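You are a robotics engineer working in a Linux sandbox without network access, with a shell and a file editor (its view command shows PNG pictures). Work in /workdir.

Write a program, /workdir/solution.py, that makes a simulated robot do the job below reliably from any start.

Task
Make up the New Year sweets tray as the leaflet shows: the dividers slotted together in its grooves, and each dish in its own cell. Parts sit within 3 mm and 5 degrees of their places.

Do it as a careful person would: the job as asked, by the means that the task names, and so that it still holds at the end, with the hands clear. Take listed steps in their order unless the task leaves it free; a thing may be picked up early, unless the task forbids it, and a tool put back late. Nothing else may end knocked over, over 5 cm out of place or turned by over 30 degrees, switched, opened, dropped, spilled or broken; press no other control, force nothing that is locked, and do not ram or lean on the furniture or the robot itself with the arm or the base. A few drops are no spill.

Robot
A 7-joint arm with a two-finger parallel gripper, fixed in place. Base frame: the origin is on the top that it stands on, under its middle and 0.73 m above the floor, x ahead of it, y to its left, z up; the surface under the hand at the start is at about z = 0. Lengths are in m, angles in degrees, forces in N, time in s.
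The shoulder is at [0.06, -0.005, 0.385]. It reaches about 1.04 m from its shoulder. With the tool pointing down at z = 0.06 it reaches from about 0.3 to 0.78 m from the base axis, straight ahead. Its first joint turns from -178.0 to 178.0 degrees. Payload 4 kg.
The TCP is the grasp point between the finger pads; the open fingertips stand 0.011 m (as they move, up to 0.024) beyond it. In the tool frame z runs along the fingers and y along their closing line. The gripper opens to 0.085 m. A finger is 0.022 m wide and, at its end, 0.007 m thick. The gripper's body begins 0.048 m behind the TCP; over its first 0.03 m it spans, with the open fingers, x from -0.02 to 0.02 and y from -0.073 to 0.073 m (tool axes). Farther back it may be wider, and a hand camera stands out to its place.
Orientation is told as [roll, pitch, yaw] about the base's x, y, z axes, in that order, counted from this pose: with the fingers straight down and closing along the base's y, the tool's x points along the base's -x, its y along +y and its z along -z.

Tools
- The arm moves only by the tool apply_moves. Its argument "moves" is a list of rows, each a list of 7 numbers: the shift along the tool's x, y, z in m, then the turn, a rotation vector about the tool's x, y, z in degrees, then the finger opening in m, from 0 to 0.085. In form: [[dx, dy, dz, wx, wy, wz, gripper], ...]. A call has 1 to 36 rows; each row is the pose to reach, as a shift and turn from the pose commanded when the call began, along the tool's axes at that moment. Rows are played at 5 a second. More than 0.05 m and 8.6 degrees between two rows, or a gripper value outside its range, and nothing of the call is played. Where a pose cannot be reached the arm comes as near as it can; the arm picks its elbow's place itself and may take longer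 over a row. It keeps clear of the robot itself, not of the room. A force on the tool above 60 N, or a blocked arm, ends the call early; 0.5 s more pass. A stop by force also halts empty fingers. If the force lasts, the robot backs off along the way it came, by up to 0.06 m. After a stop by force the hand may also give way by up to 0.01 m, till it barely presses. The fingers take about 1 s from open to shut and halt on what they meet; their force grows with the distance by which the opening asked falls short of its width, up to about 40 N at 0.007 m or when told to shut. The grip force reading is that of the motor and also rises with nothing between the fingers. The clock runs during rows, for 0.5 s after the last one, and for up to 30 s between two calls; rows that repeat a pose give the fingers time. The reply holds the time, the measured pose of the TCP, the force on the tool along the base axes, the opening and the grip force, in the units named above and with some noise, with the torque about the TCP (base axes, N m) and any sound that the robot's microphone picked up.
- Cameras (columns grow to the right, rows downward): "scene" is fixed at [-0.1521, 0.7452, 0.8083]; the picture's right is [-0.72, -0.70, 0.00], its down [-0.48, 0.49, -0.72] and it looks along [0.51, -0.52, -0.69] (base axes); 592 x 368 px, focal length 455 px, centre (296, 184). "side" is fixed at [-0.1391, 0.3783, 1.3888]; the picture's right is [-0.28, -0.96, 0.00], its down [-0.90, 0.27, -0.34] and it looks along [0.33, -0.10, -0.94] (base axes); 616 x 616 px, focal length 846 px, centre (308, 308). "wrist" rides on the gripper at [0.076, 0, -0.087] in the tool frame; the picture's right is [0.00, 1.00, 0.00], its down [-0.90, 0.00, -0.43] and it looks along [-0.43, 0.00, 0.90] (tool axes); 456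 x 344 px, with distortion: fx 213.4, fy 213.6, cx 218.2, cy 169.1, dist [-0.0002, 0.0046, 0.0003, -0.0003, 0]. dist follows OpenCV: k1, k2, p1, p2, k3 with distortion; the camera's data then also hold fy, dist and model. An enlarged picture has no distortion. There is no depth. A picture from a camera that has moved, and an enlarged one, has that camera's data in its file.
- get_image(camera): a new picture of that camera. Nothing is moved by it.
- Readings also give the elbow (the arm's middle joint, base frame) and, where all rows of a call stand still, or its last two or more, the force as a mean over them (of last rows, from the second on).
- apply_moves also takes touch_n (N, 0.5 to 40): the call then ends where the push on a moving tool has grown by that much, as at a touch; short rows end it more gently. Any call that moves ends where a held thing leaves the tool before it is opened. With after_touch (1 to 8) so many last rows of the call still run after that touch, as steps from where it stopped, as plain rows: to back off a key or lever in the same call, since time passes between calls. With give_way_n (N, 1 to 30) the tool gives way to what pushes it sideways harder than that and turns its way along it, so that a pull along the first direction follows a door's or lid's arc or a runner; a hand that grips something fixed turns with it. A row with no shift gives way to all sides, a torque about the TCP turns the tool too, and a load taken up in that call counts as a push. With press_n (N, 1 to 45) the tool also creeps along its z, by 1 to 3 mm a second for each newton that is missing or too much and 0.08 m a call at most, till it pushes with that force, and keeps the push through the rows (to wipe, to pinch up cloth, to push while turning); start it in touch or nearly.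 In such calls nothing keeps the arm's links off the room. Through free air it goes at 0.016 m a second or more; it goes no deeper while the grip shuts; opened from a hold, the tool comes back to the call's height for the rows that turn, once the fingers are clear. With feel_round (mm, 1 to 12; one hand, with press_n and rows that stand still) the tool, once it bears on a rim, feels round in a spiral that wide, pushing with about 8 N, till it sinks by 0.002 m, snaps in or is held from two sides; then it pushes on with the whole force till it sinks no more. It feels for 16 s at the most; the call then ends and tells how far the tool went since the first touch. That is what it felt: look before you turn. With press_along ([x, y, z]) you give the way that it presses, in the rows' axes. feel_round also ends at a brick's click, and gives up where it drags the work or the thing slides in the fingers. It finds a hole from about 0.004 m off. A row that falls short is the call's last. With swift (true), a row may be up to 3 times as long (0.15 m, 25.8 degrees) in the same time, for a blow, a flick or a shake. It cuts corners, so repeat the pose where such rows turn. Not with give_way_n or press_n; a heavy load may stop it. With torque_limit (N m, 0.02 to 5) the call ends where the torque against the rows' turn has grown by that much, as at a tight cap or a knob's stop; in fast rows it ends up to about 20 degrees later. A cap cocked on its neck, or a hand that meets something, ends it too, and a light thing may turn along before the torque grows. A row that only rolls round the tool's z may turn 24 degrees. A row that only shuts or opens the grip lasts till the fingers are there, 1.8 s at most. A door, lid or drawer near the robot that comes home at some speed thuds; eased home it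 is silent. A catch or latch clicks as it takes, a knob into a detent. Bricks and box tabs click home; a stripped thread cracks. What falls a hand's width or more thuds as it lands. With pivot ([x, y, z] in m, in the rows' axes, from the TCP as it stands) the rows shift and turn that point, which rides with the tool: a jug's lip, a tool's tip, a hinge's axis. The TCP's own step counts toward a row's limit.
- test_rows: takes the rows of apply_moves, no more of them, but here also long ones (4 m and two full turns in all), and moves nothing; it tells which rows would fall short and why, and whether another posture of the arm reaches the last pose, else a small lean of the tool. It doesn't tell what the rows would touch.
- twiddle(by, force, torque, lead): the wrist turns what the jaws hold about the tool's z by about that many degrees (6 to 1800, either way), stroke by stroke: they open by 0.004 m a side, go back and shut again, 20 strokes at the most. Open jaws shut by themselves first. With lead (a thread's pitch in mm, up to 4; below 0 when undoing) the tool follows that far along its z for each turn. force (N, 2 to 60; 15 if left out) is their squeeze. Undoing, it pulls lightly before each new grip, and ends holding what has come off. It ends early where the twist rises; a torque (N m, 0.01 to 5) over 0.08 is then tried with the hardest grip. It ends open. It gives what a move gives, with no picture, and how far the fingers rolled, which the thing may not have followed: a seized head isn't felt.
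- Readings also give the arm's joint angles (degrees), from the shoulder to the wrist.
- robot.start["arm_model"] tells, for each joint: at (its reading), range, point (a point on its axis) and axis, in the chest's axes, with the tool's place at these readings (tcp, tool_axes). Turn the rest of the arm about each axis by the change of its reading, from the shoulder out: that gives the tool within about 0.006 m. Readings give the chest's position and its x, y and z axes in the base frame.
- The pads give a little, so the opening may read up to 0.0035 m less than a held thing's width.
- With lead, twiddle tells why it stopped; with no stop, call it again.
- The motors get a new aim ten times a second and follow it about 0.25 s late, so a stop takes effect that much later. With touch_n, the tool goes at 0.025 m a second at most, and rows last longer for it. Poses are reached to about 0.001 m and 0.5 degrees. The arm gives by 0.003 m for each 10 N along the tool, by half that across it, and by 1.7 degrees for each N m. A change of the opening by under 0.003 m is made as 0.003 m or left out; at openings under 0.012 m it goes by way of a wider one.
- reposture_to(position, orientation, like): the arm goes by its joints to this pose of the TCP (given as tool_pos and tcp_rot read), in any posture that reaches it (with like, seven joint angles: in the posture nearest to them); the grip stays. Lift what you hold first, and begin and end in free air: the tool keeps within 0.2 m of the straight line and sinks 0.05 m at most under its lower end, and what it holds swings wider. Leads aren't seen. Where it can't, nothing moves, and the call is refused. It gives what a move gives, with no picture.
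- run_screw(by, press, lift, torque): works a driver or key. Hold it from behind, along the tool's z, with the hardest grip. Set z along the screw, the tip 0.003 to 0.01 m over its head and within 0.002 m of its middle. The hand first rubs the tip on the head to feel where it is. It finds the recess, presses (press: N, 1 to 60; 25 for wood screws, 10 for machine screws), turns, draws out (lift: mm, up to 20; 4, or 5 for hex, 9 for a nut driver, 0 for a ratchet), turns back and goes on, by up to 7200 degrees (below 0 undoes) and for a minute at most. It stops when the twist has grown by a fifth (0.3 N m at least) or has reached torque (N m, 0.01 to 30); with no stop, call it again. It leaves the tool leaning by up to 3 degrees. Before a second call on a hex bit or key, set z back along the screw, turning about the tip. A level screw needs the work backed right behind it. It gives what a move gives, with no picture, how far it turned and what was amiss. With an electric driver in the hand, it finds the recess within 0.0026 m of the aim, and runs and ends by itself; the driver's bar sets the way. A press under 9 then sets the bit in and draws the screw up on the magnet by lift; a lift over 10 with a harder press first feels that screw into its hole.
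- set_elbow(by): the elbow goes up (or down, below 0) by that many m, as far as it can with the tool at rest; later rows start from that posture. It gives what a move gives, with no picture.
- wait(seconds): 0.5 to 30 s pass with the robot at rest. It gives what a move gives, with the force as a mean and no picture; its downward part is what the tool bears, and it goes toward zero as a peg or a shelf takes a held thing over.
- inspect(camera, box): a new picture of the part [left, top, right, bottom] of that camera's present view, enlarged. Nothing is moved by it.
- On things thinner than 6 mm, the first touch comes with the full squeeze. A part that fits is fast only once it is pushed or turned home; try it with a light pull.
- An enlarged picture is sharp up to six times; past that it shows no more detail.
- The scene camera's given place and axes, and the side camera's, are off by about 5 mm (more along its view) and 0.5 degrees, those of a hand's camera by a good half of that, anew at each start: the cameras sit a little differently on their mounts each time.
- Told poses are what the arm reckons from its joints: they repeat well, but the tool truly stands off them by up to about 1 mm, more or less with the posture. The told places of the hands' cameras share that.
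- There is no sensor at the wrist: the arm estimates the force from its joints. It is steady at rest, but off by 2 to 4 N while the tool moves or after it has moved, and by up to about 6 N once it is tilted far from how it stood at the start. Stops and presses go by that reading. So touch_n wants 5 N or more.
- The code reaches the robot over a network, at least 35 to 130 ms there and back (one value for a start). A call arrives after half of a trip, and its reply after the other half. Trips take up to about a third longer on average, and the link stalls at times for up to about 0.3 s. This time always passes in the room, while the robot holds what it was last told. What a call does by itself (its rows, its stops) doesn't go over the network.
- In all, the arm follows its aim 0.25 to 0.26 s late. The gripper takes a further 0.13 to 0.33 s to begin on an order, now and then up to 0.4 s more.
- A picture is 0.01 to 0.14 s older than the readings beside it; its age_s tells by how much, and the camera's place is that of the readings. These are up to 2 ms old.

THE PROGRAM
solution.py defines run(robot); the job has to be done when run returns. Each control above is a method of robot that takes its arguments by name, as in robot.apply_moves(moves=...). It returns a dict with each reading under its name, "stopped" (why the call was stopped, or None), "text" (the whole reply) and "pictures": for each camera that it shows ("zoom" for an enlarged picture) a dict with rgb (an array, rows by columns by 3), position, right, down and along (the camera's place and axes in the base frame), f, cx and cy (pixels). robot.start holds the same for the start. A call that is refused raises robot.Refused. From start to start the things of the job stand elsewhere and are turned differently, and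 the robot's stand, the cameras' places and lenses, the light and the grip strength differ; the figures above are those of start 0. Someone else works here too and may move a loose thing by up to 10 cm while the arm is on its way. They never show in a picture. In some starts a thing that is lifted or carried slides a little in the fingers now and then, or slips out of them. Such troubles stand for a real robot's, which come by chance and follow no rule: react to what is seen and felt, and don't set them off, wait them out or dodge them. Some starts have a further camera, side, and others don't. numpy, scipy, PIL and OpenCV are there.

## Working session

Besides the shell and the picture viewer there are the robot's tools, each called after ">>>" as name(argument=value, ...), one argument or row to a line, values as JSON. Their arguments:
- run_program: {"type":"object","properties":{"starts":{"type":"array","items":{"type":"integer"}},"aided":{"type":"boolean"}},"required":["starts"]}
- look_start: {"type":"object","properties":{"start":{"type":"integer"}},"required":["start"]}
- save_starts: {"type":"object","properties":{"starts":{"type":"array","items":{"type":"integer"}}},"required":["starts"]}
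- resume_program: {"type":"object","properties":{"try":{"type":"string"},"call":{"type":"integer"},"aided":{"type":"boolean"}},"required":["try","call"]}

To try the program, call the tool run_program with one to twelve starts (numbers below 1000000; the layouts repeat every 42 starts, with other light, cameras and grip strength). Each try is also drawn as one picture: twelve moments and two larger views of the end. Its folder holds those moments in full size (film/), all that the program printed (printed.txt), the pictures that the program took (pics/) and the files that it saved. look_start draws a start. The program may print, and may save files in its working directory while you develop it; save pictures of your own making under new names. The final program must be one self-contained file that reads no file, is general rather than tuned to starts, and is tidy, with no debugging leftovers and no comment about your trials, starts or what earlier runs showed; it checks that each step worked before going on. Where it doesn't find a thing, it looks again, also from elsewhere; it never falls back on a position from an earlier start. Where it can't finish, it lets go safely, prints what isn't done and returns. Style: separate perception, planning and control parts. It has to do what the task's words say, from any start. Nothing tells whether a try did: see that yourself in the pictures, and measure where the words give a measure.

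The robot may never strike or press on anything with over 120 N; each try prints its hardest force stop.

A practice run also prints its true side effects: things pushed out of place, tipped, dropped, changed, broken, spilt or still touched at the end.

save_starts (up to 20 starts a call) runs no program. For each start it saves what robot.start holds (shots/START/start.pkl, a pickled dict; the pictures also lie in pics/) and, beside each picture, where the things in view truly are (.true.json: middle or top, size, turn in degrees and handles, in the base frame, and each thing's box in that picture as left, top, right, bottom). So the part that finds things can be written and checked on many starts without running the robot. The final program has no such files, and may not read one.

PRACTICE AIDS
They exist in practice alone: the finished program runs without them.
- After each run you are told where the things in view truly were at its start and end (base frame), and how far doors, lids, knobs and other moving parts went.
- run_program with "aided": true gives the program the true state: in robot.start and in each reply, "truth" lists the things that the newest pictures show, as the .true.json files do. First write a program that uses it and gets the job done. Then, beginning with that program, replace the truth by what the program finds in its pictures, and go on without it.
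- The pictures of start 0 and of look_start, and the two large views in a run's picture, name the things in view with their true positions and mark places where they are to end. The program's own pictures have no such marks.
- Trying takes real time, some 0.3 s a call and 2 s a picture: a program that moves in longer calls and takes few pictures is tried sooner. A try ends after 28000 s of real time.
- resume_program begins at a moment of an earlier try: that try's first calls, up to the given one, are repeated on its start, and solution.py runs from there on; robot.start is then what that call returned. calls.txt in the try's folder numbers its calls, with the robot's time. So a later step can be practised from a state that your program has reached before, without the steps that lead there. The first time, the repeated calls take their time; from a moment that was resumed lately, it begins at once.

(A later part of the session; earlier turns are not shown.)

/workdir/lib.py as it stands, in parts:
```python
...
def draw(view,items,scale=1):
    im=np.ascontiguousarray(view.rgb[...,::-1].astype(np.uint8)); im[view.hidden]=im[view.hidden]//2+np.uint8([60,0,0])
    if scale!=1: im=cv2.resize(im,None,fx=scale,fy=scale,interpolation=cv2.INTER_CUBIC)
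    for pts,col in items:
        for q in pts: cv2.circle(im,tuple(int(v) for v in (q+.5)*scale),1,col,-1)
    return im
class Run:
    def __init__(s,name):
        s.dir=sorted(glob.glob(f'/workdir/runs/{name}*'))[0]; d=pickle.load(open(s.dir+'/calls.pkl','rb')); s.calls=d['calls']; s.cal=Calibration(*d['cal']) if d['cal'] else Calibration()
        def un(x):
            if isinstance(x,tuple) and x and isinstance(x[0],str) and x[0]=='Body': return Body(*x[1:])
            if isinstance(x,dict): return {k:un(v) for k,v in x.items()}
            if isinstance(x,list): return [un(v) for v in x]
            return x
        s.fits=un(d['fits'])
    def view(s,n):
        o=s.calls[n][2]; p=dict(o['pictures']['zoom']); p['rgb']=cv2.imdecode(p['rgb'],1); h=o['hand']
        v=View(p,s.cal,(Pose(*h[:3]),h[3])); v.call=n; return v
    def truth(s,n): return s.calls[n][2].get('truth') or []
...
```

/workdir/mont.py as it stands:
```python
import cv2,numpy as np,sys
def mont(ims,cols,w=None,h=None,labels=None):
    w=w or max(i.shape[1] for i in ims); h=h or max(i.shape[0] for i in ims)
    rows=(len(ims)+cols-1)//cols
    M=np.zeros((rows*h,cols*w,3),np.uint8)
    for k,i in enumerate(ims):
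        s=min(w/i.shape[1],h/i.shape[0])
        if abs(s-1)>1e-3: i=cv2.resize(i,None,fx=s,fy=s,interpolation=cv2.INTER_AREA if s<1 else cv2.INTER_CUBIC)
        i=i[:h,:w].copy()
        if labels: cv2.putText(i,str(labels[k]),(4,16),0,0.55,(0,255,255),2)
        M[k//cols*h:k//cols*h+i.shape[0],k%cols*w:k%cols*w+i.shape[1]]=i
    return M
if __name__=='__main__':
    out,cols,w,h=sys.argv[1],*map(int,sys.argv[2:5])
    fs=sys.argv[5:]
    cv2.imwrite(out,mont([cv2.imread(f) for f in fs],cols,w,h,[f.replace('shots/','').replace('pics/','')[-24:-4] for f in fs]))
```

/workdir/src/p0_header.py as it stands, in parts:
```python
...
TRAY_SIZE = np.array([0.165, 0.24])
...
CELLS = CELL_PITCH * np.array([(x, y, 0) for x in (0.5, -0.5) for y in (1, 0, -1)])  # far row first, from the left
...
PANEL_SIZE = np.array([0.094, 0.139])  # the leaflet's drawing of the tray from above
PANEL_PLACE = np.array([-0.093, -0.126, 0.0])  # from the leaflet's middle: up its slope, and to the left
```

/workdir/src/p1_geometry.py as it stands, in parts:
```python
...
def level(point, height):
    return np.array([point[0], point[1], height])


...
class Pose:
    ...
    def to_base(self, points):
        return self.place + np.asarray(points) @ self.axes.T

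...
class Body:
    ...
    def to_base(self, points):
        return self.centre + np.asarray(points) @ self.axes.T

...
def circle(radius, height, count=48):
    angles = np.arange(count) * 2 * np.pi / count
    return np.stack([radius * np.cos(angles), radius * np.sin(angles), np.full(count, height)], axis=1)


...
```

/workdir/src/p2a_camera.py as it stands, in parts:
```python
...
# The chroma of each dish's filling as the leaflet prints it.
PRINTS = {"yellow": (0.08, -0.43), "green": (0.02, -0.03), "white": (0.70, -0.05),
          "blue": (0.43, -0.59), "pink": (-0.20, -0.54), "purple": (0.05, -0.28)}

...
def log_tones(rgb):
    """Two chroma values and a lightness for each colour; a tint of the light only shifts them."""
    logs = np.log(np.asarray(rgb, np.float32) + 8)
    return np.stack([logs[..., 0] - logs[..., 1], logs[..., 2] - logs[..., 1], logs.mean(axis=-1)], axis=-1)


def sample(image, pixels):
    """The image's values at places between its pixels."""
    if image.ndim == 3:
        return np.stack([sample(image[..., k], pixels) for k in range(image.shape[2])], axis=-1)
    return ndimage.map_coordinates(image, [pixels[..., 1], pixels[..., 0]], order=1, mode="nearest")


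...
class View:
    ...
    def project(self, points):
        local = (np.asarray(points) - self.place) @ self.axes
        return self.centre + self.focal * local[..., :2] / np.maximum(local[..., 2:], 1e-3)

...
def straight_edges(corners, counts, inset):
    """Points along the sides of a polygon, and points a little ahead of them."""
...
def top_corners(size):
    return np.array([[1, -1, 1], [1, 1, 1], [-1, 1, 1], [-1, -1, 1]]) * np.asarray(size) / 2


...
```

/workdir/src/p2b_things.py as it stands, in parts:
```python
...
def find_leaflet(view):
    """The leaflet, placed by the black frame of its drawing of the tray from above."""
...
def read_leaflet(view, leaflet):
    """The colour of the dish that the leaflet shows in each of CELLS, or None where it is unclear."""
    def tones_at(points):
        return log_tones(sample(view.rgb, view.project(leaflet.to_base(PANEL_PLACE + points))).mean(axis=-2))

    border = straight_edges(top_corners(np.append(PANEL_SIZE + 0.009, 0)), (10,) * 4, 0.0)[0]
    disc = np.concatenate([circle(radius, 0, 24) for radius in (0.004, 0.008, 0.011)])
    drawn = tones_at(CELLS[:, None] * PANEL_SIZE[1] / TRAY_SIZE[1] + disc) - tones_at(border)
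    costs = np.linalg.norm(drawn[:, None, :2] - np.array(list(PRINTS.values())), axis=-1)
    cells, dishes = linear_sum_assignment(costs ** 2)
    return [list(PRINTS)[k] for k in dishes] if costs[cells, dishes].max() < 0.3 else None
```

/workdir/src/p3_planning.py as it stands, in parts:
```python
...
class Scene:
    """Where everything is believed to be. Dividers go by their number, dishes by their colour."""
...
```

>>> run_program(
  starts=[0,1,2,3,5,6,7,8,9,12,23,24],
  aided=true,
)

```text
start 0: the program ran to its end; ended at 180 s after 88 calls; force stops 0; side effects: none; picture: runs/019_start0/film.png
truly, at the start (base frame, m): long divider middle [0.44, 0.145, 0.031], turned -90.0 degrees; short divider middle [0.37, -0.075, 0.031], turned 0.0 degrees; short divider middle [0.37, -0.135, 0.031], turned 0.0 degrees; yellow sweets dish middle [0.399, 0.599, 0.027], turned -175.0 degrees; green sweets dish middle [0.356, -0.19, 0.034], turned -56.0 degrees; white sweets dish middle [0.304, 0.368, 0.034], turned -36.0 degrees; blue sweets dish middle [0.306, 0.463, 0.034], turned 161.0 degrees; pink sweets dish middle [0.435, 0.362, 0.034], turned 143.0 degrees; purple sweets dish middle [0.315, 0.563, 0.034], turned -163.0 degrees; sweets tray leaflet middle [0.594, 0.142, 0.133], turned -90.0 degrees; lacquer sweets tray middle [0.313, 0.145, 0.033], turned -90.0 degrees; sweets board middle [0.325, 0.145, 0.013], turned -90.0 degrees
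truly, at the end (base frame, m): long divider middle [0.3, 0.173, 0.044], turned -90.0 degrees; short divider middle [0.368, -0.076, 0.031], turned 0.0 degrees; short divider middle [0.318, 0.059, 0.055], turned -1.0 degrees; yellow sweets dish middle [0.399, 0.599, 0.027], turned -175.0 degrees; green sweets dish middle [0.356, -0.19, 0.034], turned -56.0 degrees; white sweets dish middle [0.304, 0.368, 0.034], turned -36.0 degrees; blue sweets dish middle [0.306, 0.463, 0.034], turned 161.0 degrees; pink sweets dish middle [0.435, 0.362, 0.034], turned 143.0 degrees; purple sweets dish middle [0.315, 0.563, 0.034], turned -163.0 degrees; lacquer sweets tray middle [0.313, 0.145, 0.033], turned -90.0 degrees; sweets board middle [0.325, 0.145, 0.013], turned -90.0 degrees; sweets tray leaflet middle [0.594, 0.142, 0.133], turned -90.0 degrees

start 1: the program ran to its end; ended at 187 s after 90 calls; force stops 0; side effects: none; picture: runs/019_start1/film.png
truly, at the start (base frame, m): long divider middle [0.44, 0.245, 0.031], turned -90.0 degrees; short divider middle [0.37, 0.025, 0.031], turned 0.0 degrees; short divider middle [0.37, -0.035, 0.031], turned 0.0 degrees; yellow sweets dish middle [0.314, 0.658, 0.034], turned 40.0 degrees; green sweets dish middle [0.346, -0.093, 0.034], turned -95.0 degrees; white sweets dish middle [0.34, 0.44, 0.034], turned -90.0 degrees; blue sweets dish middle [0.429, 0.65, 0.034], turned -167.0 degrees; pink sweets dish middle [0.43, 0.44, 0.034], turned -90.0 degrees; purple sweets dish middle [0.34, 0.53, 0.034], turned -90.0 degrees; sweets tray leaflet middle [0.591, 0.254, 0.133], turned -90.0 degrees
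truly, at the end (base frame, m): long divider middle [0.379, 0.245, 0.057], turned -90.0 degrees; short divider middle [0.371, 0.02, 0.041], turned 0.0 degrees; short divider middle [0.34, 0.108, 0.015], turned 0.0 degrees; yellow sweets dish middle [0.314, 0.658, 0.034], turned 40.0 degrees; green sweets dish middle [0.346, -0.093, 0.034], turned -95.0 degrees; white sweets dish middle [0.34, 0.44, 0.034], turned -90.0 degrees; blue sweets dish middle [0.429, 0.65, 0.034], turned -167.0 degrees; pink sweets dish middle [0.43, 0.44, 0.034], turned -90.0 degrees; purple sweets dish middle [0.34, 0.53, 0.034], turned -90.0 degrees; lacquer sweets tray middle [0.313, 0.245, 0.033], turned -90.0 degrees; sweets board middle [0.325, 0.245, 0.013], turned -90.0 degrees; sweets tray leaflet middle [0.591, 0.254, 0.133], turned -90.0 degrees
truly, parts that move: herb spinner crank turns from 0 (shut) to 360 (open) degrees: -0 at the start, -0 to -0 on the way, -0 at the end

start 2: the program ran to its end; ended at 184 s after 90 calls; force stops 0; side effects: none; picture: runs/019_start2/film.png
truly, at the start (base frame, m): long divider middle [0.44, 0.295, 0.031], turned -90.0 degrees; short divider middle [0.37, 0.075, 0.031], turned 0.0 degrees; short divider middle [0.37, 0.015, 0.031], turned 0.0 degrees; yellow sweets dish middle [0.411, 0.78, 0.027], turned -1.0 degrees; green sweets dish middle [0.421, -0.075, 0.034], turned -156.0 degrees; white sweets dish middle [0.34, 0.49, 0.034], turned -90.0 degrees; blue sweets dish middle [0.321, 0.581, 0.034], turned -68.0 degrees; pink sweets dish middle [0.42, 0.482, 0.034], turned -155.0 degrees; purple sweets dish middle [0.311, 0.67, 0.034], turned 57.0 degrees; sweets tray leaflet middle [0.59,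 0.295, 0.133], turned -90.0 degrees; lacquer sweets tray middle [0.313, 0.295, 0.033], turned -90.0 degrees; sweets board middle [0.325, 0.295, 0.013], turned -90.0 degrees
truly, at the end (base frame, m): long divider middle [0.41, 0.295, 0.022], turned -90.0 degrees; short divider middle [0.371, 0.084, 0.029], turned 1.0 degrees; short divider middle [0.313, 0.254, 0.069], turned 1.0 degrees; yellow sweets dish middle [0.411, 0.78, 0.027], turned -1.0 degrees; green sweets dish middle [0.421, -0.075, 0.034], turned -156.0 degrees; white sweets dish middle [0.34, 0.49, 0.034], turned -90.0 degrees; blue sweets dish middle [0.321, 0.581, 0.034], turned -68.0 degrees; pink sweets dish middle [0.42, 0.482, 0.034], turned -155.0 degrees; purple sweets dish middle [0.311, 0.67, 0.034], turned 57.0 degrees; lacquer sweets tray middle [0.313, 0.295, 0.033], turned -90.0 degrees; sweets board middle [0.325, 0.295, 0.013], turned -90.0 degrees; sweets tray leaflet middle [0.59, 0.295, 0.133], turned -90.0 degrees

start 3: the program ran to its end; ended at 183 s after 89 calls; force stops 0; side effects: none; picture: runs/019_start3/film.png
truly, at the start (base frame, m): long divider middle [0.44, 0.245, 0.031], turned -90.0 degrees; short divider middle [0.37, 0.025, 0.031], turned 0.0 degrees; short divider middle [0.37, -0.035, 0.031], turned 0.0 degrees; yellow sweets dish middle [0.43, 0.53, 0.034], turned -90.0 degrees; green sweets dish middle [0.357, -0.095, 0.034], turned -54.0 degrees; white sweets dish middle [0.34, 0.44, 0.034], turned -90.0 degrees; blue sweets dish middle [0.347, 0.65, 0.034], turned 80.0 degrees; pink sweets dish middle [0.416, 0.442, 0.034], turned 93.0 degrees; purple sweets dish middle [0.324, 0.547, 0.034], turned 6.0 degrees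; sweets tray leaflet middle [0.593, 0.228, 0.133], turned -90.0 degrees; lacquer sweets tray middle [0.313, 0.245, 0.033], turned -90.0 degrees; sweets board middle [0.325, 0.245, 0.013], turned -90.0 degrees
truly, at the end (base frame, m): long divider middle [0.434, 0.244, 0.041], turned -90.0 degrees; short divider middle [0.322, 0.191, 0.055], turned 0.0 degrees; short divider middle [0.36, 0.006, 0.041], turned 0.0 degrees; yellow sweets dish middle [0.43, 0.53, 0.034], turned -90.0 degrees; green sweets dish middle [0.357, -0.095, 0.034], turned -54.0 degrees; white sweets dish middle [0.34, 0.44, 0.034], turned -90.0 degrees; blue sweets dish middle [0.347, 0.65, 0.034], turned 80.0 degrees; pink sweets dish middle [0.416, 0.442, 0.034], turned 93.0 degrees; purple sweets dish middle [0.324, 0.547, 0.034], turned 6.0 degrees; lacquer sweets tray middle [0.313, 0.245, 0.033], turned -90.0 degrees; sweets board middle [0.325, 0.245, 0.013], turned -90.0 degrees; sweets tray leaflet middle [0.593, 0.228, 0.133], turned -90.0 degrees

start 5: the program crashed; ended at 73 s after 30 calls; force stops 0; side effects: none; picture: runs/019_start5/film.png
truly, at the start (base frame, m): long divider middle [0.44, 0.145, 0.031], turned -90.0 degrees; short divider middle [0.37, -0.075, 0.031], turned 0.0 degrees; short divider middle [0.37, -0.135, 0.031], turned 0.0 degrees; yellow sweets dish middle [0.449, 0.517, 0.034], turned 25.0 degrees; green sweets dish middle [0.319, -0.195, 0.034], turned -167.0 degrees; white sweets dish middle [0.304, 0.333, 0.034], turned -153.0 degrees; blue sweets dish middle [0.35, 0.456, 0.034], turned 25.0 degrees; pink sweets dish middle [0.43, 0.34, 0.034], turned -90.0 degrees; purple sweets dish middle [0.34, 0.627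, 0.027], turned -2.0 degrees; sweets tray leaflet middle [0.59, 0.145, 0.133], turned -90.0 degrees; lacquer sweets tray middle [0.313, 0.145, 0.033], turned -90.0 degrees; sweets board middle [0.325, 0.145, 0.013], turned -90.0 degrees
truly, at the end (base frame, m): long divider middle [0.44, 0.145, 0.031], turned -90.0 degrees; short divider middle [0.37, -0.075, 0.031], turned 0.0 degrees; short divider middle [0.37, -0.135, 0.031], turned 0.0 degrees; yellow sweets dish middle [0.449, 0.517, 0.034], turned 25.0 degrees; green sweets dish middle [0.319, -0.195, 0.034], turned -167.0 degrees; white sweets dish middle [0.304, 0.333, 0.034], turned -153.0 degrees; blue sweets dish middle [0.35, 0.456, 0.034], turned 25.0 degrees; pink sweets dish middle [0.43, 0.34, 0.034], turned -90.0 degrees; purple sweets dish middle [0.34, 0.627, 0.027], turned -2.0 degrees; sweets tray leaflet middle [0.59, 0.145, 0.133], turned -90.0 degrees; lacquer sweets tray middle [0.313, 0.145, 0.033], turned -90.0 degrees; sweets board middle [0.325, 0.145, 0.013], turned -90.0 degrees
truly, parts that move: herb spinner crank turns from 0 (shut) to 360 (open) degrees: -0 at the start, -0 to -0 on the way, -0 at the end
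Traceback (most recent call last):
  File "solution.py", line 1634, in run
    try: _run(rec)
         ~~~~^^^^^
  File "solution.py", line 1541, in run
    Job(robot).work()
    ~~~~~~~~~~~~~~~^^
  File "solution.py", line 1651, in _work
    self.place(0); order=[1,2]
    ~~~~~~~~~~^^^
  File "solution.py", line 1618, in g
    LOG('>>',name,*[x for x in a if isinstance(x,(int,str))]); return f(self,*a,**k)
                                                                      ~^^^^^^^^^^^^^
  File "solution.py", line 1501, in place
    elif scene.offset(name) < TOLERANCE:
         ~~~~~~~~~~~~^^^^^^
  File "solution.py", line 1602, in _off2
    if _sys._getframe(1).f_code.co_namenot in('<listcomp>',): LOG('   offset',n,_mm1(r))
       ^^^^^^^^^^^^^^^^^^^^^^^^^^^^^^^^^^^
AttributeError: 'code' object has no attribute 'co_namenot'. Did you mean: 'co_name'?

start 6: the program ran to its end; ended at 191 s after 90 calls; force stops 0; side effects: none; picture: runs/019_start6/film.png
truly, at the start (base frame, m): long divider middle [0.44, 0.345, 0.031], turned -90.0 degrees; short divider middle [0.37, 0.125, 0.031], turned 0.0 degrees; short divider middle [0.37, 0.065, 0.031], turned 0.0 degrees; yellow sweets dish middle [0.309, 0.76, 0.034], turned -29.0 degrees; green sweets dish middle [0.45, -0.021, 0.034], turned -69.0 degrees; white sweets dish middle [0.355, 0.517, 0.034], turned 85.0 degrees; blue sweets dish middle [0.448, 0.771, 0.034], turned 51.0 degrees; pink sweets dish middle [0.43, 0.54, 0.034], turned -90.0 degrees; purple sweets dish middle [0.411, 0.626, 0.034], turned -121.0 degrees; sweets tray leaflet middle [0.59, 0.345, 0.133], turned -90.0 degrees
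truly, at the end (base frame, m): long divider middle [0.301, 0.337, 0.042], turned -89.0 degrees; short divider middle [0.299, 0.382, 0.045], turned -18.0 degrees; short divider middle [0.378, 0.057, 0.041], turned 0.0 degrees; yellow sweets dish middle [0.309, 0.76, 0.034], turned -29.0 degrees; green sweets dish middle [0.45, -0.021, 0.034], turned -69.0 degrees; white sweets dish middle [0.355, 0.517, 0.034], turned 85.0 degrees; blue sweets dish middle [0.448, 0.771, 0.034], turned 51.0 degrees; pink sweets dish middle [0.43, 0.54, 0.034], turned -90.0 degrees; purple sweets dish middle [0.411, 0.626, 0.034], turned -121.0 degrees; lacquer sweets tray middle [0.313, 0.345, 0.033], turned -90.0 degrees; sweets board middle [0.325, 0.345, 0.013], turned -90.0 degrees; sweets tray leaflet middle [0.59, 0.345, 0.133], turned -90.0 degrees

start 7: the program crashed; ended at 66 s after 29 calls; force stops 0; side effects: none; picture: runs/019_start7/film.png
truly, at the start (base frame, m): long divider middle [0.44, 0.195, 0.031], turned -90.0 degrees; short divider middle [0.37, -0.025, 0.031], turned 0.0 degrees; short divider middle [0.37, -0.085, 0.031], turned 0.0 degrees; yellow sweets dish middle [0.422, 0.464, 0.034], turned -104.0 degrees; green sweets dish middle [0.437, -0.161, 0.034], turned -76.0 degrees; white sweets dish middle [0.326, 0.406, 0.034], turned 96.0 degrees; blue sweets dish middle [0.418, 0.617, 0.034], turned 2.0 degrees; pink sweets dish middle [0.43, 0.39, 0.034], turned -90.0 degrees; purple sweets dish middle [0.326, 0.594, 0.034], turned -115.0 degrees; lacquer sweets tray middle [0.313, 0.195, 0.033], turned -90.0 degrees; sweets board middle [0.325, 0.195, 0.013], turned -90.0 degrees
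truly, at the end (base frame, m): long divider middle [0.44, 0.195, 0.031], turned -90.0 degrees; short divider middle [0.37, -0.025, 0.031], turned 0.0 degrees; short divider middle [0.37, -0.085, 0.031], turned 0.0 degrees; yellow sweets dish middle [0.422, 0.464, 0.034], turned -104.0 degrees; green sweets dish middle [0.437, -0.161, 0.034], turned -76.0 degrees; white sweets dish middle [0.326, 0.406, 0.034], turned 96.0 degrees; blue sweets dish middle [0.418, 0.617, 0.034], turned 2.0 degrees; pink sweets dish middle [0.43, 0.39, 0.034], turned -90.0 degrees; purple sweets dish middle [0.326, 0.594, 0.034], turned -115.0 degrees; sweets tray leaflet middle [0.59, 0.195, 0.133], turned -90.0 degrees; lacquer sweets tray middle [0.313, 0.195, 0.033], turned -90.0 degrees; sweets board middle [0.325, 0.195, 0.013], turned -90.0 degrees
truly, parts that move: herb spinner crank turns from 0 (shut) to 360 (open) degrees: -0 at the start, -0 to -0 on the way, -0 at the end
Traceback (most recent call last):
  File "solution.py", line 1634, in run
    try: _run(rec)
         ~~~~^^^^^
  File "solution.py", line 1541, in run
    Job(robot).work()
    ~~~~~~~~~~~~~~~^^
  File "solution.py", line 1651, in _work
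    self.place(0); order=[1,2]
    ~~~~~~~~~~^^^
  File "solution.py", line 1618, in g
    LOG('>>',name,*[x for x in a if isinstance(x,(int,str))]); return f(self,*a,**k)
                                                                      ~^^^^^^^^^^^^^
  File "solution.py", line 1501, in place
    elif scene.offset(name) < TOLERANCE:
         ~~~~~~~~~~~~^^^^^^
  File "solution.py", line 1602, in _off2
    if _sys._getframe(1).f_code.co_namenot in('<listcomp>',): LOG('   offset',n,_mm1(r))
       ^^^^^^^^^^^^^^^^^^^^^^^^^^^^^^^^^^^
AttributeError: 'code' object has no attribute 'co_namenot'. Did you mean: 'co_name'?

start 8: the program ran to its end; ended at 177 s after 86 calls; force stops 0; side effects: none; picture: runs/019_start8/film.png
truly, at the start (base frame, m): long divider middle [0.44, 0.245, 0.031], turned -90.0 degrees; short divider middle [0.37, 0.025, 0.031], turned 0.0 degrees; short divider middle [0.37, -0.035, 0.031], turned 0.0 degrees; yellow sweets dish middle [0.43, 0.53, 0.034], turned -90.0 degrees; green sweets dish middle [0.416, -0.207, 0.028], turned -73.0 degrees; white sweets dish middle [0.34, 0.44, 0.034], turned -90.0 degrees; blue sweets dish middle [0.377, 0.673, 0.034], turned -147.0 degrees; pink sweets dish middle [0.43, 0.44, 0.034], turned -90.0 degrees; purple sweets dish middle [0.34, 0.53, 0.034], turned -90.0 degrees; sweets tray leaflet middle [0.59, 0.245, 0.133], turned -90.0 degrees; lacquer sweets tray middle [0.313, 0.245, 0.033], turned -90.0 degrees; sweets board middle [0.325, 0.245, 0.013], turned -90.0 degrees
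truly, at the end (base frame, m): long divider middle [0.427, 0.245, 0.029], turned -90.0 degrees; short divider middle [0.323, 0.163, 0.043], turned 3.0 degrees; short divider middle [0.356, 0.044, 0.041], turned 0.0 degrees; yellow sweets dish middle [0.43, 0.53, 0.034], turned -90.0 degrees; green sweets dish middle [0.416, -0.207, 0.028], turned -73.0 degrees; white sweets dish middle [0.34, 0.44, 0.034], turned -90.0 degrees; blue sweets dish middle [0.377, 0.673, 0.034], turned -147.0 degrees; pink sweets dish middle [0.43, 0.44, 0.034], turned -90.0 degrees; purple sweets dish middle [0.34, 0.53, 0.034], turned -90.0 degrees; lacquer sweets tray middle [0.313, 0.245, 0.033], turned -90.0 degrees; sweets board middle [0.325, 0.245, 0.013], turned -90.0 degrees; sweets tray leaflet middle [0.59, 0.245, 0.133], turned -90.0 degrees
truly, parts that move: herb spinner crank turns from 0 (shut) to 360 (open) degrees: -0 at the start, -0 to -0 on the way, -0 at the end

start 9: the program ran to its end; ended at 179 s after 89 calls; force stops 0; side effects: none; picture: runs/019_start9/film.png
truly, at the start (base frame, m): long divider middle [0.44, 0.245, 0.031], turned -90.0 degrees; short divider middle [0.37, 0.025, 0.031], turned 0.0 degrees; short divider middle [0.37, -0.035, 0.031], turned 0.0 degrees; yellow sweets dish middle [0.45, 0.624, 0.034], turned -60.0 degrees; green sweets dish middle [0.413, -0.141, 0.034], turned -32.0 degrees; white sweets dish middle [0.306, 0.449, 0.034], turned -95.0 degrees; blue sweets dish middle [0.334, 0.674, 0.034], turned 180.0 degrees; pink sweets dish middle [0.418, 0.429, 0.034], turned -132.0 degrees; purple sweets dish middle [0.34, 0.53, 0.034], turned -90.0 degrees; sweets tray leaflet middle [0.59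, 0.245, 0.133], turned -90.0 degrees; lacquer sweets tray middle [0.313, 0.245, 0.033], turned -90.0 degrees; sweets board middle [0.325, 0.245, 0.013], turned -90.0 degrees
truly, at the end (base frame, m): long divider middle [0.48, 0.243, 0.023], turned -90.0 degrees; short divider middle [0.351, 0.115, 0.027], turned 0.0 degrees; short divider middle [0.341, 0.087, 0.027], turned 0.0 degrees; yellow sweets dish middle [0.45, 0.624, 0.034], turned -60.0 degrees; green sweets dish middle [0.413, -0.141, 0.034], turned -32.0 degrees; white sweets dish middle [0.306, 0.449, 0.034], turned -95.0 degrees; blue sweets dish middle [0.334, 0.674, 0.034], turned 180.0 degrees; pink sweets dish middle [0.418, 0.429, 0.034], turned -132.0 degrees; purple sweets dish middle [0.34, 0.53, 0.034], turned -90.0 degrees; lacquer sweets tray middle [0.313, 0.245, 0.033], turned -90.0 degrees; sweets board middle [0.325, 0.245, 0.013], turned -90.0 degrees; sweets tray leaflet middle [0.59, 0.245, 0.133], turned -90.0 degrees

start 12: the program ran to its end; ended at 182 s after 89 calls; force stops 0; side effects: none; picture: runs/019_start12/film.png
truly, at the start (base frame, m): long divider middle [0.44, 0.295, 0.031], turned -90.0 degrees; short divider middle [0.37, 0.075, 0.031], turned 0.0 degrees; short divider middle [0.37, 0.015, 0.031], turned 0.0 degrees; yellow sweets dish middle [0.322, 0.672, 0.034], turned -112.0 degrees; green sweets dish middle [0.43, -0.06, 0.034], turned -76.0 degrees; white sweets dish middle [0.304, 0.477, 0.034], turned -167.0 degrees; blue sweets dish middle [0.431, 0.586, 0.034], turned -80.0 degrees; pink sweets dish middle [0.39, 0.489, 0.034], turned 156.0 degrees; purple sweets dish middle [0.441, 0.661, 0.034], turned -180.0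 degrees; sweets tray leaflet middle [0.59, 0.295, 0.133], turned -90.0 degrees; lacquer sweets tray middle [0.313, 0.295, 0.033], turned -90.0 degrees; sweets board middle [0.325, 0.295, 0.013], turned -90.0 degrees
truly, at the end (base frame, m): long divider middle [0.387, 0.295, 0.057], turned -88.0 degrees; short divider middle [0.356, 0.205, 0.05], turned -86.0 degrees; short divider middle [0.319, 0.251, 0.046], turned 0.0 degrees; yellow sweets dish middle [0.322, 0.672, 0.034], turned -112.0 degrees; green sweets dish middle [0.43, -0.06, 0.034], turned -76.0 degrees; white sweets dish middle [0.304, 0.477, 0.034], turned -167.0 degrees; blue sweets dish middle [0.431, 0.586, 0.034], turned -80.0 degrees; pink sweets dish middle [0.39, 0.489, 0.034], turned 156.0 degrees; purple sweets dish middle [0.441, 0.661, 0.034], turned -180.0 degrees; lacquer sweets tray middle [0.313, 0.295, 0.033], turned -90.0 degrees; sweets board middle [0.325, 0.295, 0.013], turned -90.0 degrees; sweets tray leaflet middle [0.59, 0.295, 0.133], turned -90.0 degrees

start 23: the program ran to its end; ended at 63 s after 29 calls; force stops 0; side effects: none; picture: runs/019_start23/film.png
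truly, at the start (base frame, m): long divider middle [0.44, 0.145, 0.031], turned -90.0 degrees; short divider middle [0.37, -0.075, 0.031], turned 0.0 degrees; short divider middle [0.37, -0.135, 0.031], turned 0.0 degrees; yellow sweets dish middle [0.327, 0.529, 0.034], turned -65.0 degrees; green sweets dish middle [0.449, -0.267, 0.034], turned 87.0 degrees; white sweets dish middle [0.34, 0.34, 0.034], turned -90.0 degrees; blue sweets dish middle [0.447, 0.505, 0.034], turned 50.0 degrees; pink sweets dish middle [0.43, 0.34, 0.034], turned -90.0 degrees; purple sweets dish middle [0.34, 0.43, 0.034], turned -90.0 degrees; lacquer sweets tray middle [0.313, 0.145, 0.033], turned -90.0 degrees; sweets board middle [0.325, 0.145, 0.013], turned -90.0 degrees
truly, at the end (base frame, m): long divider middle [0.44, 0.145, 0.031], turned -90.0 degrees; short divider middle [0.37, -0.075, 0.031], turned 0.0 degrees; short divider middle [0.37, -0.135, 0.031], turned 0.0 degrees; yellow sweets dish middle [0.327, 0.529, 0.034], turned -65.0 degrees; green sweets dish middle [0.449, -0.267, 0.034], turned 87.0 degrees; white sweets dish middle [0.34, 0.34, 0.034], turned -90.0 degrees; blue sweets dish middle [0.447, 0.505, 0.034], turned 50.0 degrees; pink sweets dish middle [0.43, 0.34, 0.034], turned -90.0 degrees; purple sweets dish middle [0.34, 0.43, 0.034], turned -90.0 degrees; lacquer sweets tray middle [0.313, 0.145, 0.033], turned -90.0 degrees; sweets board middle [0.325, 0.145, 0.013], turned -90.0 degrees; sweets tray leaflet middle [0.59, 0.145, 0.133], turned -90.0 degrees
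Not done: the leaflet couldn't be read

start 24: the program crashed; ended at 66 s after 29 calls; force stops 0; side effects: none; picture: runs/019_start24/film.png
truly, at the start (base frame, m): long divider middle [0.44, 0.345, 0.031], turned -90.0 degrees; short divider middle [0.37, 0.125, 0.031], turned 0.0 degrees; short divider middle [0.37, 0.065, 0.031], turned 0.0 degrees; yellow sweets dish middle [0.44, 0.798, 0.027], turned 100.0 degrees; green sweets dish middle [0.436, -0.051, 0.034], turned -33.0 degrees; white sweets dish middle [0.369, 0.551, 0.034], turned 154.0 degrees; blue sweets dish middle [0.442, 0.681, 0.034], turned 65.0 degrees; pink sweets dish middle [0.449, 0.524, 0.034], turned -176.0 degrees; purple sweets dish middle [0.355, 0.669, 0.034], turned 93.0 degrees; lacquer sweets tray middle [0.313, 0.345, 0.033], turned -90.0 degrees; sweets board middle [0.325, 0.345, 0.013], turned -90.0 degrees; sweets tray leaflet middle [0.59, 0.345, 0.133], turned -90.0 degrees
truly, at the end (base frame, m): long divider middle [0.44, 0.345, 0.031], turned -90.0 degrees; short divider middle [0.37, 0.125, 0.031], turned 0.0 degrees; short divider middle [0.37, 0.065, 0.031], turned 0.0 degrees; yellow sweets dish middle [0.44, 0.798, 0.027], turned 100.0 degrees; green sweets dish middle [0.436, -0.051, 0.034], turned -33.0 degrees; white sweets dish middle [0.369, 0.551, 0.034], turned 154.0 degrees; blue sweets dish middle [0.442, 0.681, 0.034], turned 65.0 degrees; pink sweets dish middle [0.449, 0.524, 0.034], turned -176.0 degrees; purple sweets dish middle [0.355, 0.669, 0.034], turned 93.0 degrees; sweets tray leaflet middle [0.59, 0.345, 0.133], turned -90.0 degrees; lacquer sweets tray middle [0.313, 0.345, 0.033], turned -90.0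 degrees; sweets board middle [0.325, 0.345, 0.013], turned -90.0 degrees
truly, parts that move: herb spinner crank turns from 0 (shut) to 360 (open) degrees: -0 at the start, -0 to -0 on the way, -0 at the end
Traceback (most recent call last):
  File "solution.py", line 1634, in run
    try: _run(rec)
         ~~~~^^^^^
  File "solution.py", line 1541, in run
    Job(robot).work()
    ~~~~~~~~~~~~~~~^^
  File "solution.py", line 1651, in _work
    self.place(0); order=[1,2]
    ~~~~~~~~~~^^^
  File "solution.py", line 1618, in g
    LOG('>>',name,*[x for x in a if isinstance(x,(int,str))]); return f(self,*a,**k)
                                                                      ~^^^^^^^^^^^^^
  File "solution.py", line 1501, in place
    elif scene.offset(name) < TOLERANCE:
         ~~~~~~~~~~~~^^^^^^
  File "solution.py", line 1602, in _off2
    if _sys._getframe(1).f_code.co_namenot in('<listcomp>',): LOG('   offset',n,_mm1(r))
       ^^^^^^^^^^^^^^^^^^^^^^^^^^^^^^^^^^^
AttributeError: 'code' object has no attribute 'co_namenot'. Did you mean: 'co_name'?
```

```bash
cd /workdir && sed -i 's/co_namenot in/co_name not in/' dev.py && python3 - <<'E'
def sub(f,a,b,cnt=1):
    s=open(f).read(); assert s.count(a)>=1,(f,a); open(f,'w').write(s.replace(a,b,cnt))
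sub('lib.py',"s.dir=sorted(glob.glob(f'/workdir/runs/{name}*'))[0]","s.name=name; s.dir=(glob.glob(f'/workdir/runs/{name}')+sorted(glob.glob(f'/workdir/runs/{name}*')))[0]")
E
grep -h DROP runs/019_*/log.txt | cut -c1-150; grep -v '^#' runs/019_start23/log.txt | head -20;  python3 - <<'E'
from lib import *
r=Run('019_start23')
ns=[i for i,(n,k,o) in enumerate(r.calls) if n=='inspect'][4:]
cv2.imwrite('v/a.png',mont([draw(r.view(n),[]) for n in ns[:6]],3,labels=ns))
E
```

```text
DROP 0 C [314.0 144.5 92.4] ['long[300,173,44]y-90t90', 'short[370,-75,31]y0', 'short[370,-135,31]y0']
DROP 1 A [368.4 -75.4 70.1] ['long[300,173,44]y-90t90', 'short[368,-76,31]y0t8', 'short[370,-135,31]y0']
DROP 2 B [328.6 45.4 130.0] ['long[300,173,44]y-90t90', 'short[368,-76,31]y0t8', 'short[318,59,55]y-1t12']
DROP 0 C [314.2 245.9 129.2] ['long[379,245,57]y-90t90', 'short[370,25,31]y0', 'short[370,-35,31]y0']
DROP 1 A [371.7 22.6 58.6] ['long[379,245,57]y-90t90', 'short[371,20,41]y0', 'short[370,-35,31]y0']
DROP 2 B [342.0 91.5 121.3] ['long[379,245,57]y-90t90', 'short[371,20,41]y0', 'short[340,108,15]y0t90']
DROP 0 B [379.3 295.2 121.0] ['long[369,295,69]y-89', 'short[370,75,31]y0', 'short[370,15,31]y0']
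DROP 1 B [346.8 174.3 117.2] ['long[387,295,57]y-88t90', 'short[356,205,50]y-86t91', 'short[370,15,31]y0']
DROP 2 C [312.1 257.5 126.6] ['long[387,295,57]y-88t90', 'short[356,205,50]y-86t91', 'short[319,251,46]y0t90']
DROP 0 B [403.9 295.3 113.0] ['long[410,295,22]y-90t120', 'short[370,75,31]y0', 'short[370,15,31]y0']
DROP 1 A [369.8 72.2 68.2] ['long[410,295,22]y-90t120', 'short[371,84,29]y1t90', 'short[370,15,31]y0']
DROP 2 C [311.3 257.9 108.9] ['long[410,295,22]y-90t120', 'short[371,84,29]y1t90', 'short[313,254,69]y1t1']
DROP 1 B [334.4 182.4 125.8] ['long[440,245,31]y-90', 'short[322,191,55]y0t13', 'short[370,-35,31]y0']
DROP 0 A [433.6 245.1 77.0] ['long[434,244,41]y-90', 'short[322,191,55]y0t13', 'short[370,-35,31]y0']
DROP 2 B [363.0 -4.4 108.7] ['long[434,244,41]y-90', 'short[322,191,55]y0t13', 'short[360,6,41]y0']
DROP 0 C [312.6 343.6 124.3] ['long[316,338,55]y-89t8', 'short[370,125,31]y0', 'short[370,65,31]y0']
DROP 1 B [325.4 323.1 130.3] ['long[301,337,42]y-89t90', 'short[299,382,45]y-18t100', 'short[370,65,31]y0']
DROP 2 A [376.3 59.4 64.4] ['long[301,337,42]y-89t90', 'short[299,382,45]y-18t100', 'short[378,57,41]y0']
DROP 1 B [347.9 128.1 118.5] ['long[440,245,31]y-90', 'short[323,163,43]y3t91', 'short[370,-35,31]y0']
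DROP 0 real [441.8 245.3 81.3] ['long[427,245,29]y-90t90', 'short[323,163,43]y3t91', 'short[370,-35,31]y0']
DROP 2 B [356.3 26.5 113.0] ['long[427,245,29]y-90t90', 'short[323,163,43]y3t91', 'short[356,44,41]y0']
DROP 0 A [442.0 245.3 59.3] ['long[480,243,23]y-90t90', 'short[370,25,31]y0', 'short[370,-35,31]y0']
DROP 1 B [352.5 105.4 114.5] ['long[480,243,23]y-90t90', 'short[351,115,27]y0', 'short[370,-35,31]y0']
DROP 2 B [343.9 78.3 120.4] ['long[480,243,23]y-90t90', 'short[351,115,27]y0', 'short[341,87,27]y0']
>> find_tray
   calibrate [314.4 145.0 33.0] y0.15 t0.0@0 err[1.4 0.0 0.0] true y-90 t0
>> study_leaflet
   read_leaflet None
   read_leaflet None
   read_leaflet None
   read_leaflet None
   read_leaflet None
!! SETBACK the leaflet couldn't be read
real 73 cpu 2
```

View /workdir/v/a.png

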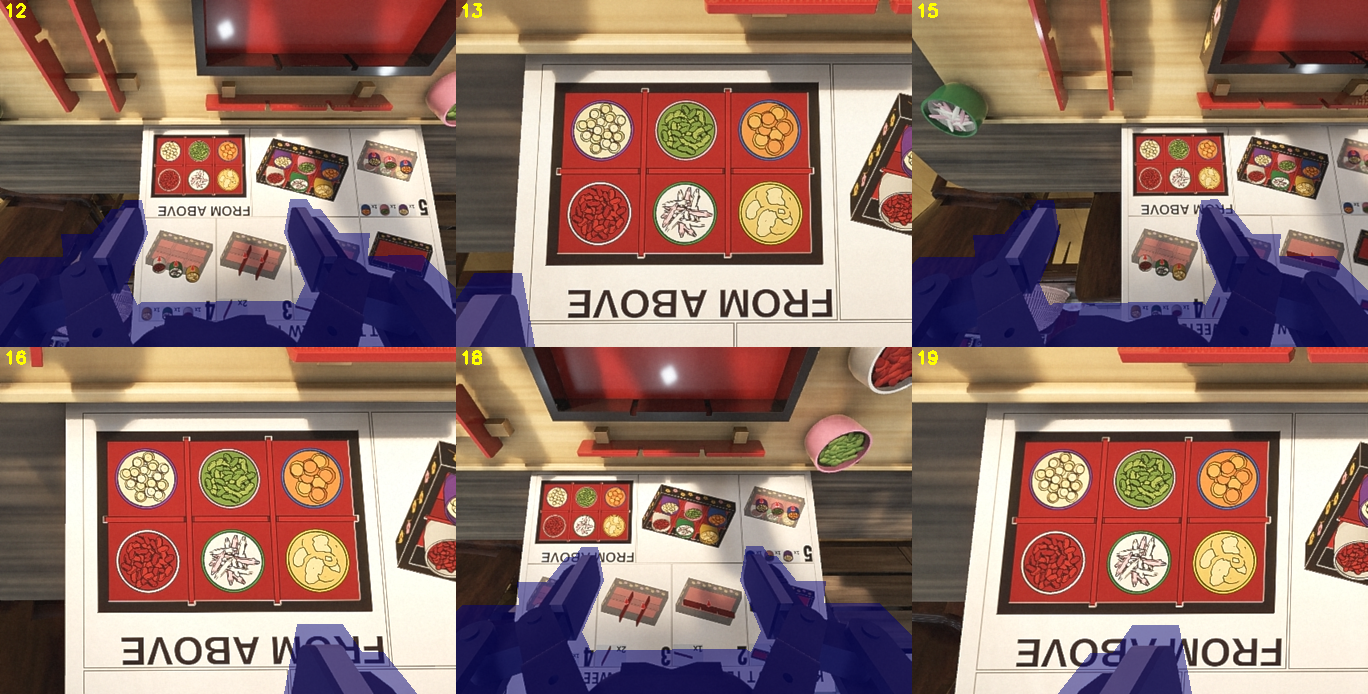

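```bash
cd /workdir && cat > t21.py <<'E'
from lib import *
P=np.array(list(PRINTS.values()))
for d in sorted(glob.glob('runs/01[789]_*')):
    r=Run(d[5:])
    if d[5:8]=='019' and not d.endswith(('23','24','3')): continue
    ns=[i for i,(n,k,o) in enumerate(r.calls) if n=='inspect']
    v=r.view(ns[5]); leaflet=find_leaflet(v)
    if not leaflet: print(d,'none'); continue
    def tones_at(points): return log_tones(sample(v.rgb, v.project(leaflet.to_base(PANEL_PLACE + points))).mean(axis=-2))
    border = straight_edges(top_corners(np.append(PANEL_SIZE + 0.009, 0)), (10,) * 4, 0.0)[0]
    disc = np.concatenate([circle(radius, 0, 24) for radius in (0.004, 0.008, 0.011)])
    drawn = (tones_at(CELLS[:, None] * PANEL_SIZE[1] / TRAY_SIZE[1] + disc) - tones_at(border))[:,:2]
    c=drawn-drawn.mean(0); c/=np.sqrt((c**2).sum(1).mean()); p=P-P.mean(0); p/=np.sqrt((p**2).sum(1).mean())
    C=np.linalg.norm(c[:,None]-p,axis=-1)**2
    tot=sorted(C[range(6),q].sum() for q in itertools.permutations(range(6)))
    print(d[5:].ljust(12),drawn.ravel(),'%.2f'%np.linalg.norm(drawn-P,axis=1).max(),np.round(tot[:2],2),read_leaflet(v,leaflet) is not None)
E
python3 t21.py
```

```text
017_start33  [ 0.09 -0.42  0.07 -0.03  0.83 -0.02  0.4  -0.79 -0.17 -0.6   0.1  -0.29] 0.20 [0.19 0.43] True
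017_start4   [ 0.14 -0.44  0.07 -0.02  0.85 -0.04  0.53 -0.66 -0.18 -0.54  0.1  -0.32] 0.15 [0.03 0.27] True
018_start0   [ 0.15 -0.43  0.06 -0.02  0.88 -0.04  0.53 -0.61 -0.18 -0.5   0.09 -0.3 ] 0.18 [0.05 0.32] True
018_start1   [ 0.13 -0.42  0.06 -0.02  0.88 -0.05  0.51 -0.67 -0.19 -0.54  0.09 -0.3 ] 0.18 [0.04 0.29] True
018_start10  [ 0.11 -0.39  0.05 -0.01  0.83 -0.02  0.49 -0.64 -0.19 -0.52  0.09 -0.3 ] 0.13 [0.04 0.22] True
018_start11  [ 0.14 -0.44  0.07 -0.03  0.93 -0.05  0.53 -0.69 -0.19 -0.56  0.09 -0.32] 0.23 [0.04 0.29] True
018_start12  [ 0.15 -0.43  0.07 -0.02  0.84 -0.04  0.54 -0.6  -0.17 -0.51  0.1  -0.31] 0.14 [0.03 0.3 ] True
018_start13  [ 0.14 -0.43  0.07 -0.02  0.86 -0.04  0.52 -0.66 -0.18 -0.53  0.09 -0.32] 0.16 [0.03 0.28] True
018_start2   [ 0.14 -0.43  0.07 -0.02  0.82 -0.03  0.53 -0.64 -0.18 -0.52  0.09 -0.3 ] 0.12 [0.02 0.3 ] True
018_start5   [ 0.14 -0.44  0.07 -0.03  0.92 -0.05  0.53 -0.65 -0.18 -0.55  0.09 -0.31] 0.22 [0.04 0.31] True
018_start6   [ 0.14 -0.44  0.07 -0.03  0.88 -0.05  0.53 -0.68 -0.18 -0.55  0.09 -0.32] 0.18 [0.03 0.29] True
018_start7   [ 0.15 -0.43  0.08 -0.02  0.91 -0.05  0.54 -0.68 -0.19 -0.55  0.1  -0.32] 0.21 [0.04 0.27] True
018_start8   [ 0.1  -0.39  0.04 -0.01  0.82 -0.04  0.46 -0.62 -0.18 -0.52  0.07 -0.29] 0.12 [0.04 0.24] True
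018_start9   [ 0.13 -0.43  0.06 -0.01  0.95 -0.05  0.53 -0.7  -0.18 -0.57  0.1  -0.32] 0.25 [0.06 0.27] True
019_start23  [ 0.08 -0.37  0.04 -0.01  1.   -0.1   0.33 -0.62 -0.11 -0.67  0.04 -0.21] 0.30 [0.54 0.85] False
019_start24  [ 0.14 -0.44  0.07 -0.03  0.83 -0.03  0.53 -0.62 -0.18 -0.51  0.09 -0.32] 0.14 [0.03 0.29] True
019_start3   [ 0.12 -0.39  0.06 -0.01  0.77 -0.01  0.48 -0.57 -0.18 -0.46  0.08 -0.27] 0.08 [0.03 0.3 ] True
```

```bash
cd /workdir && python3 - <<'E'
def sub(f,a,b,cnt=1):
    s=open(f).read(); assert s.count(a)>=1,(f,a); open(f,'w').write(s.replace(a,b,cnt))
sub('src/p2a_camera.py','''PRINTS = {"yellow": (0.08, -0.43), "green": (0.02, -0.03), "white": (0.70, -0.05),
          "blue": (0.43, -0.59), "pink": (-0.20, -0.54), "purple": (0.05, -0.28)}''','''PRINTS = {"yellow": (0.13, -0.42), "green": (0.06, -0.02), "white": (0.87, -0.04),
          "blue": (0.50, -0.65), "pink": (-0.18, -0.54), "purple": (0.09, -0.30)}''')
sub('src/p2b_things.py','max() < 0.3 else','max() < 0.4 else')
E
cat >> lib.py <<'E'
def drops(pat='019'):
    for d in sorted(glob.glob(f'/workdir/runs/{pat}_*'),key=lambda d:(d.split('_')[0],int(d.split('start')[1]))):
        r=Run(d.split('/')[-1])
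        for f in r.fits:
            if f[0]=='drop':
                _,number,mode,last,ns,tray,board,leaflet,berths,things=f
                sc=Scene(tray,board,leaflet,berths,things)
                T=[t for n in ns for t in r.truth(n) if 'divider' in t['name'] and abs(t['size'][0]-last.size[0])<.01]
                yield r,number,last,ns,sc,T
E
cat > t22.py <<'E'
from lib import *
ims=[];lab=[]
for r,number,last,ns,sc,T in drops():
    v=r.view(ns[1]); p=v.project(level(last.centre,.03)).astype(int); im=draw(v,[])
    im=cv2.copyMakeBorder(im,130,130,130,130,0)[p[1]:p[1]+260,p[0]:p[0]+260]
    ims.append(im); lab.append(f'{r.name[9:]}/{number}')
print(T[0])
cv2.imwrite('v/a.png',mont(ims,6,labels=lab))
E
python3 t22.py
```

```text
{'yaw': -86.0, 'tilt': 91, 'name': 'short divider', 'centre': [0.356, 0.205, 0.05], 'size': [0.152, 0.005, 0.03], 'foot_top_z': [0.024, 0.076]}
```

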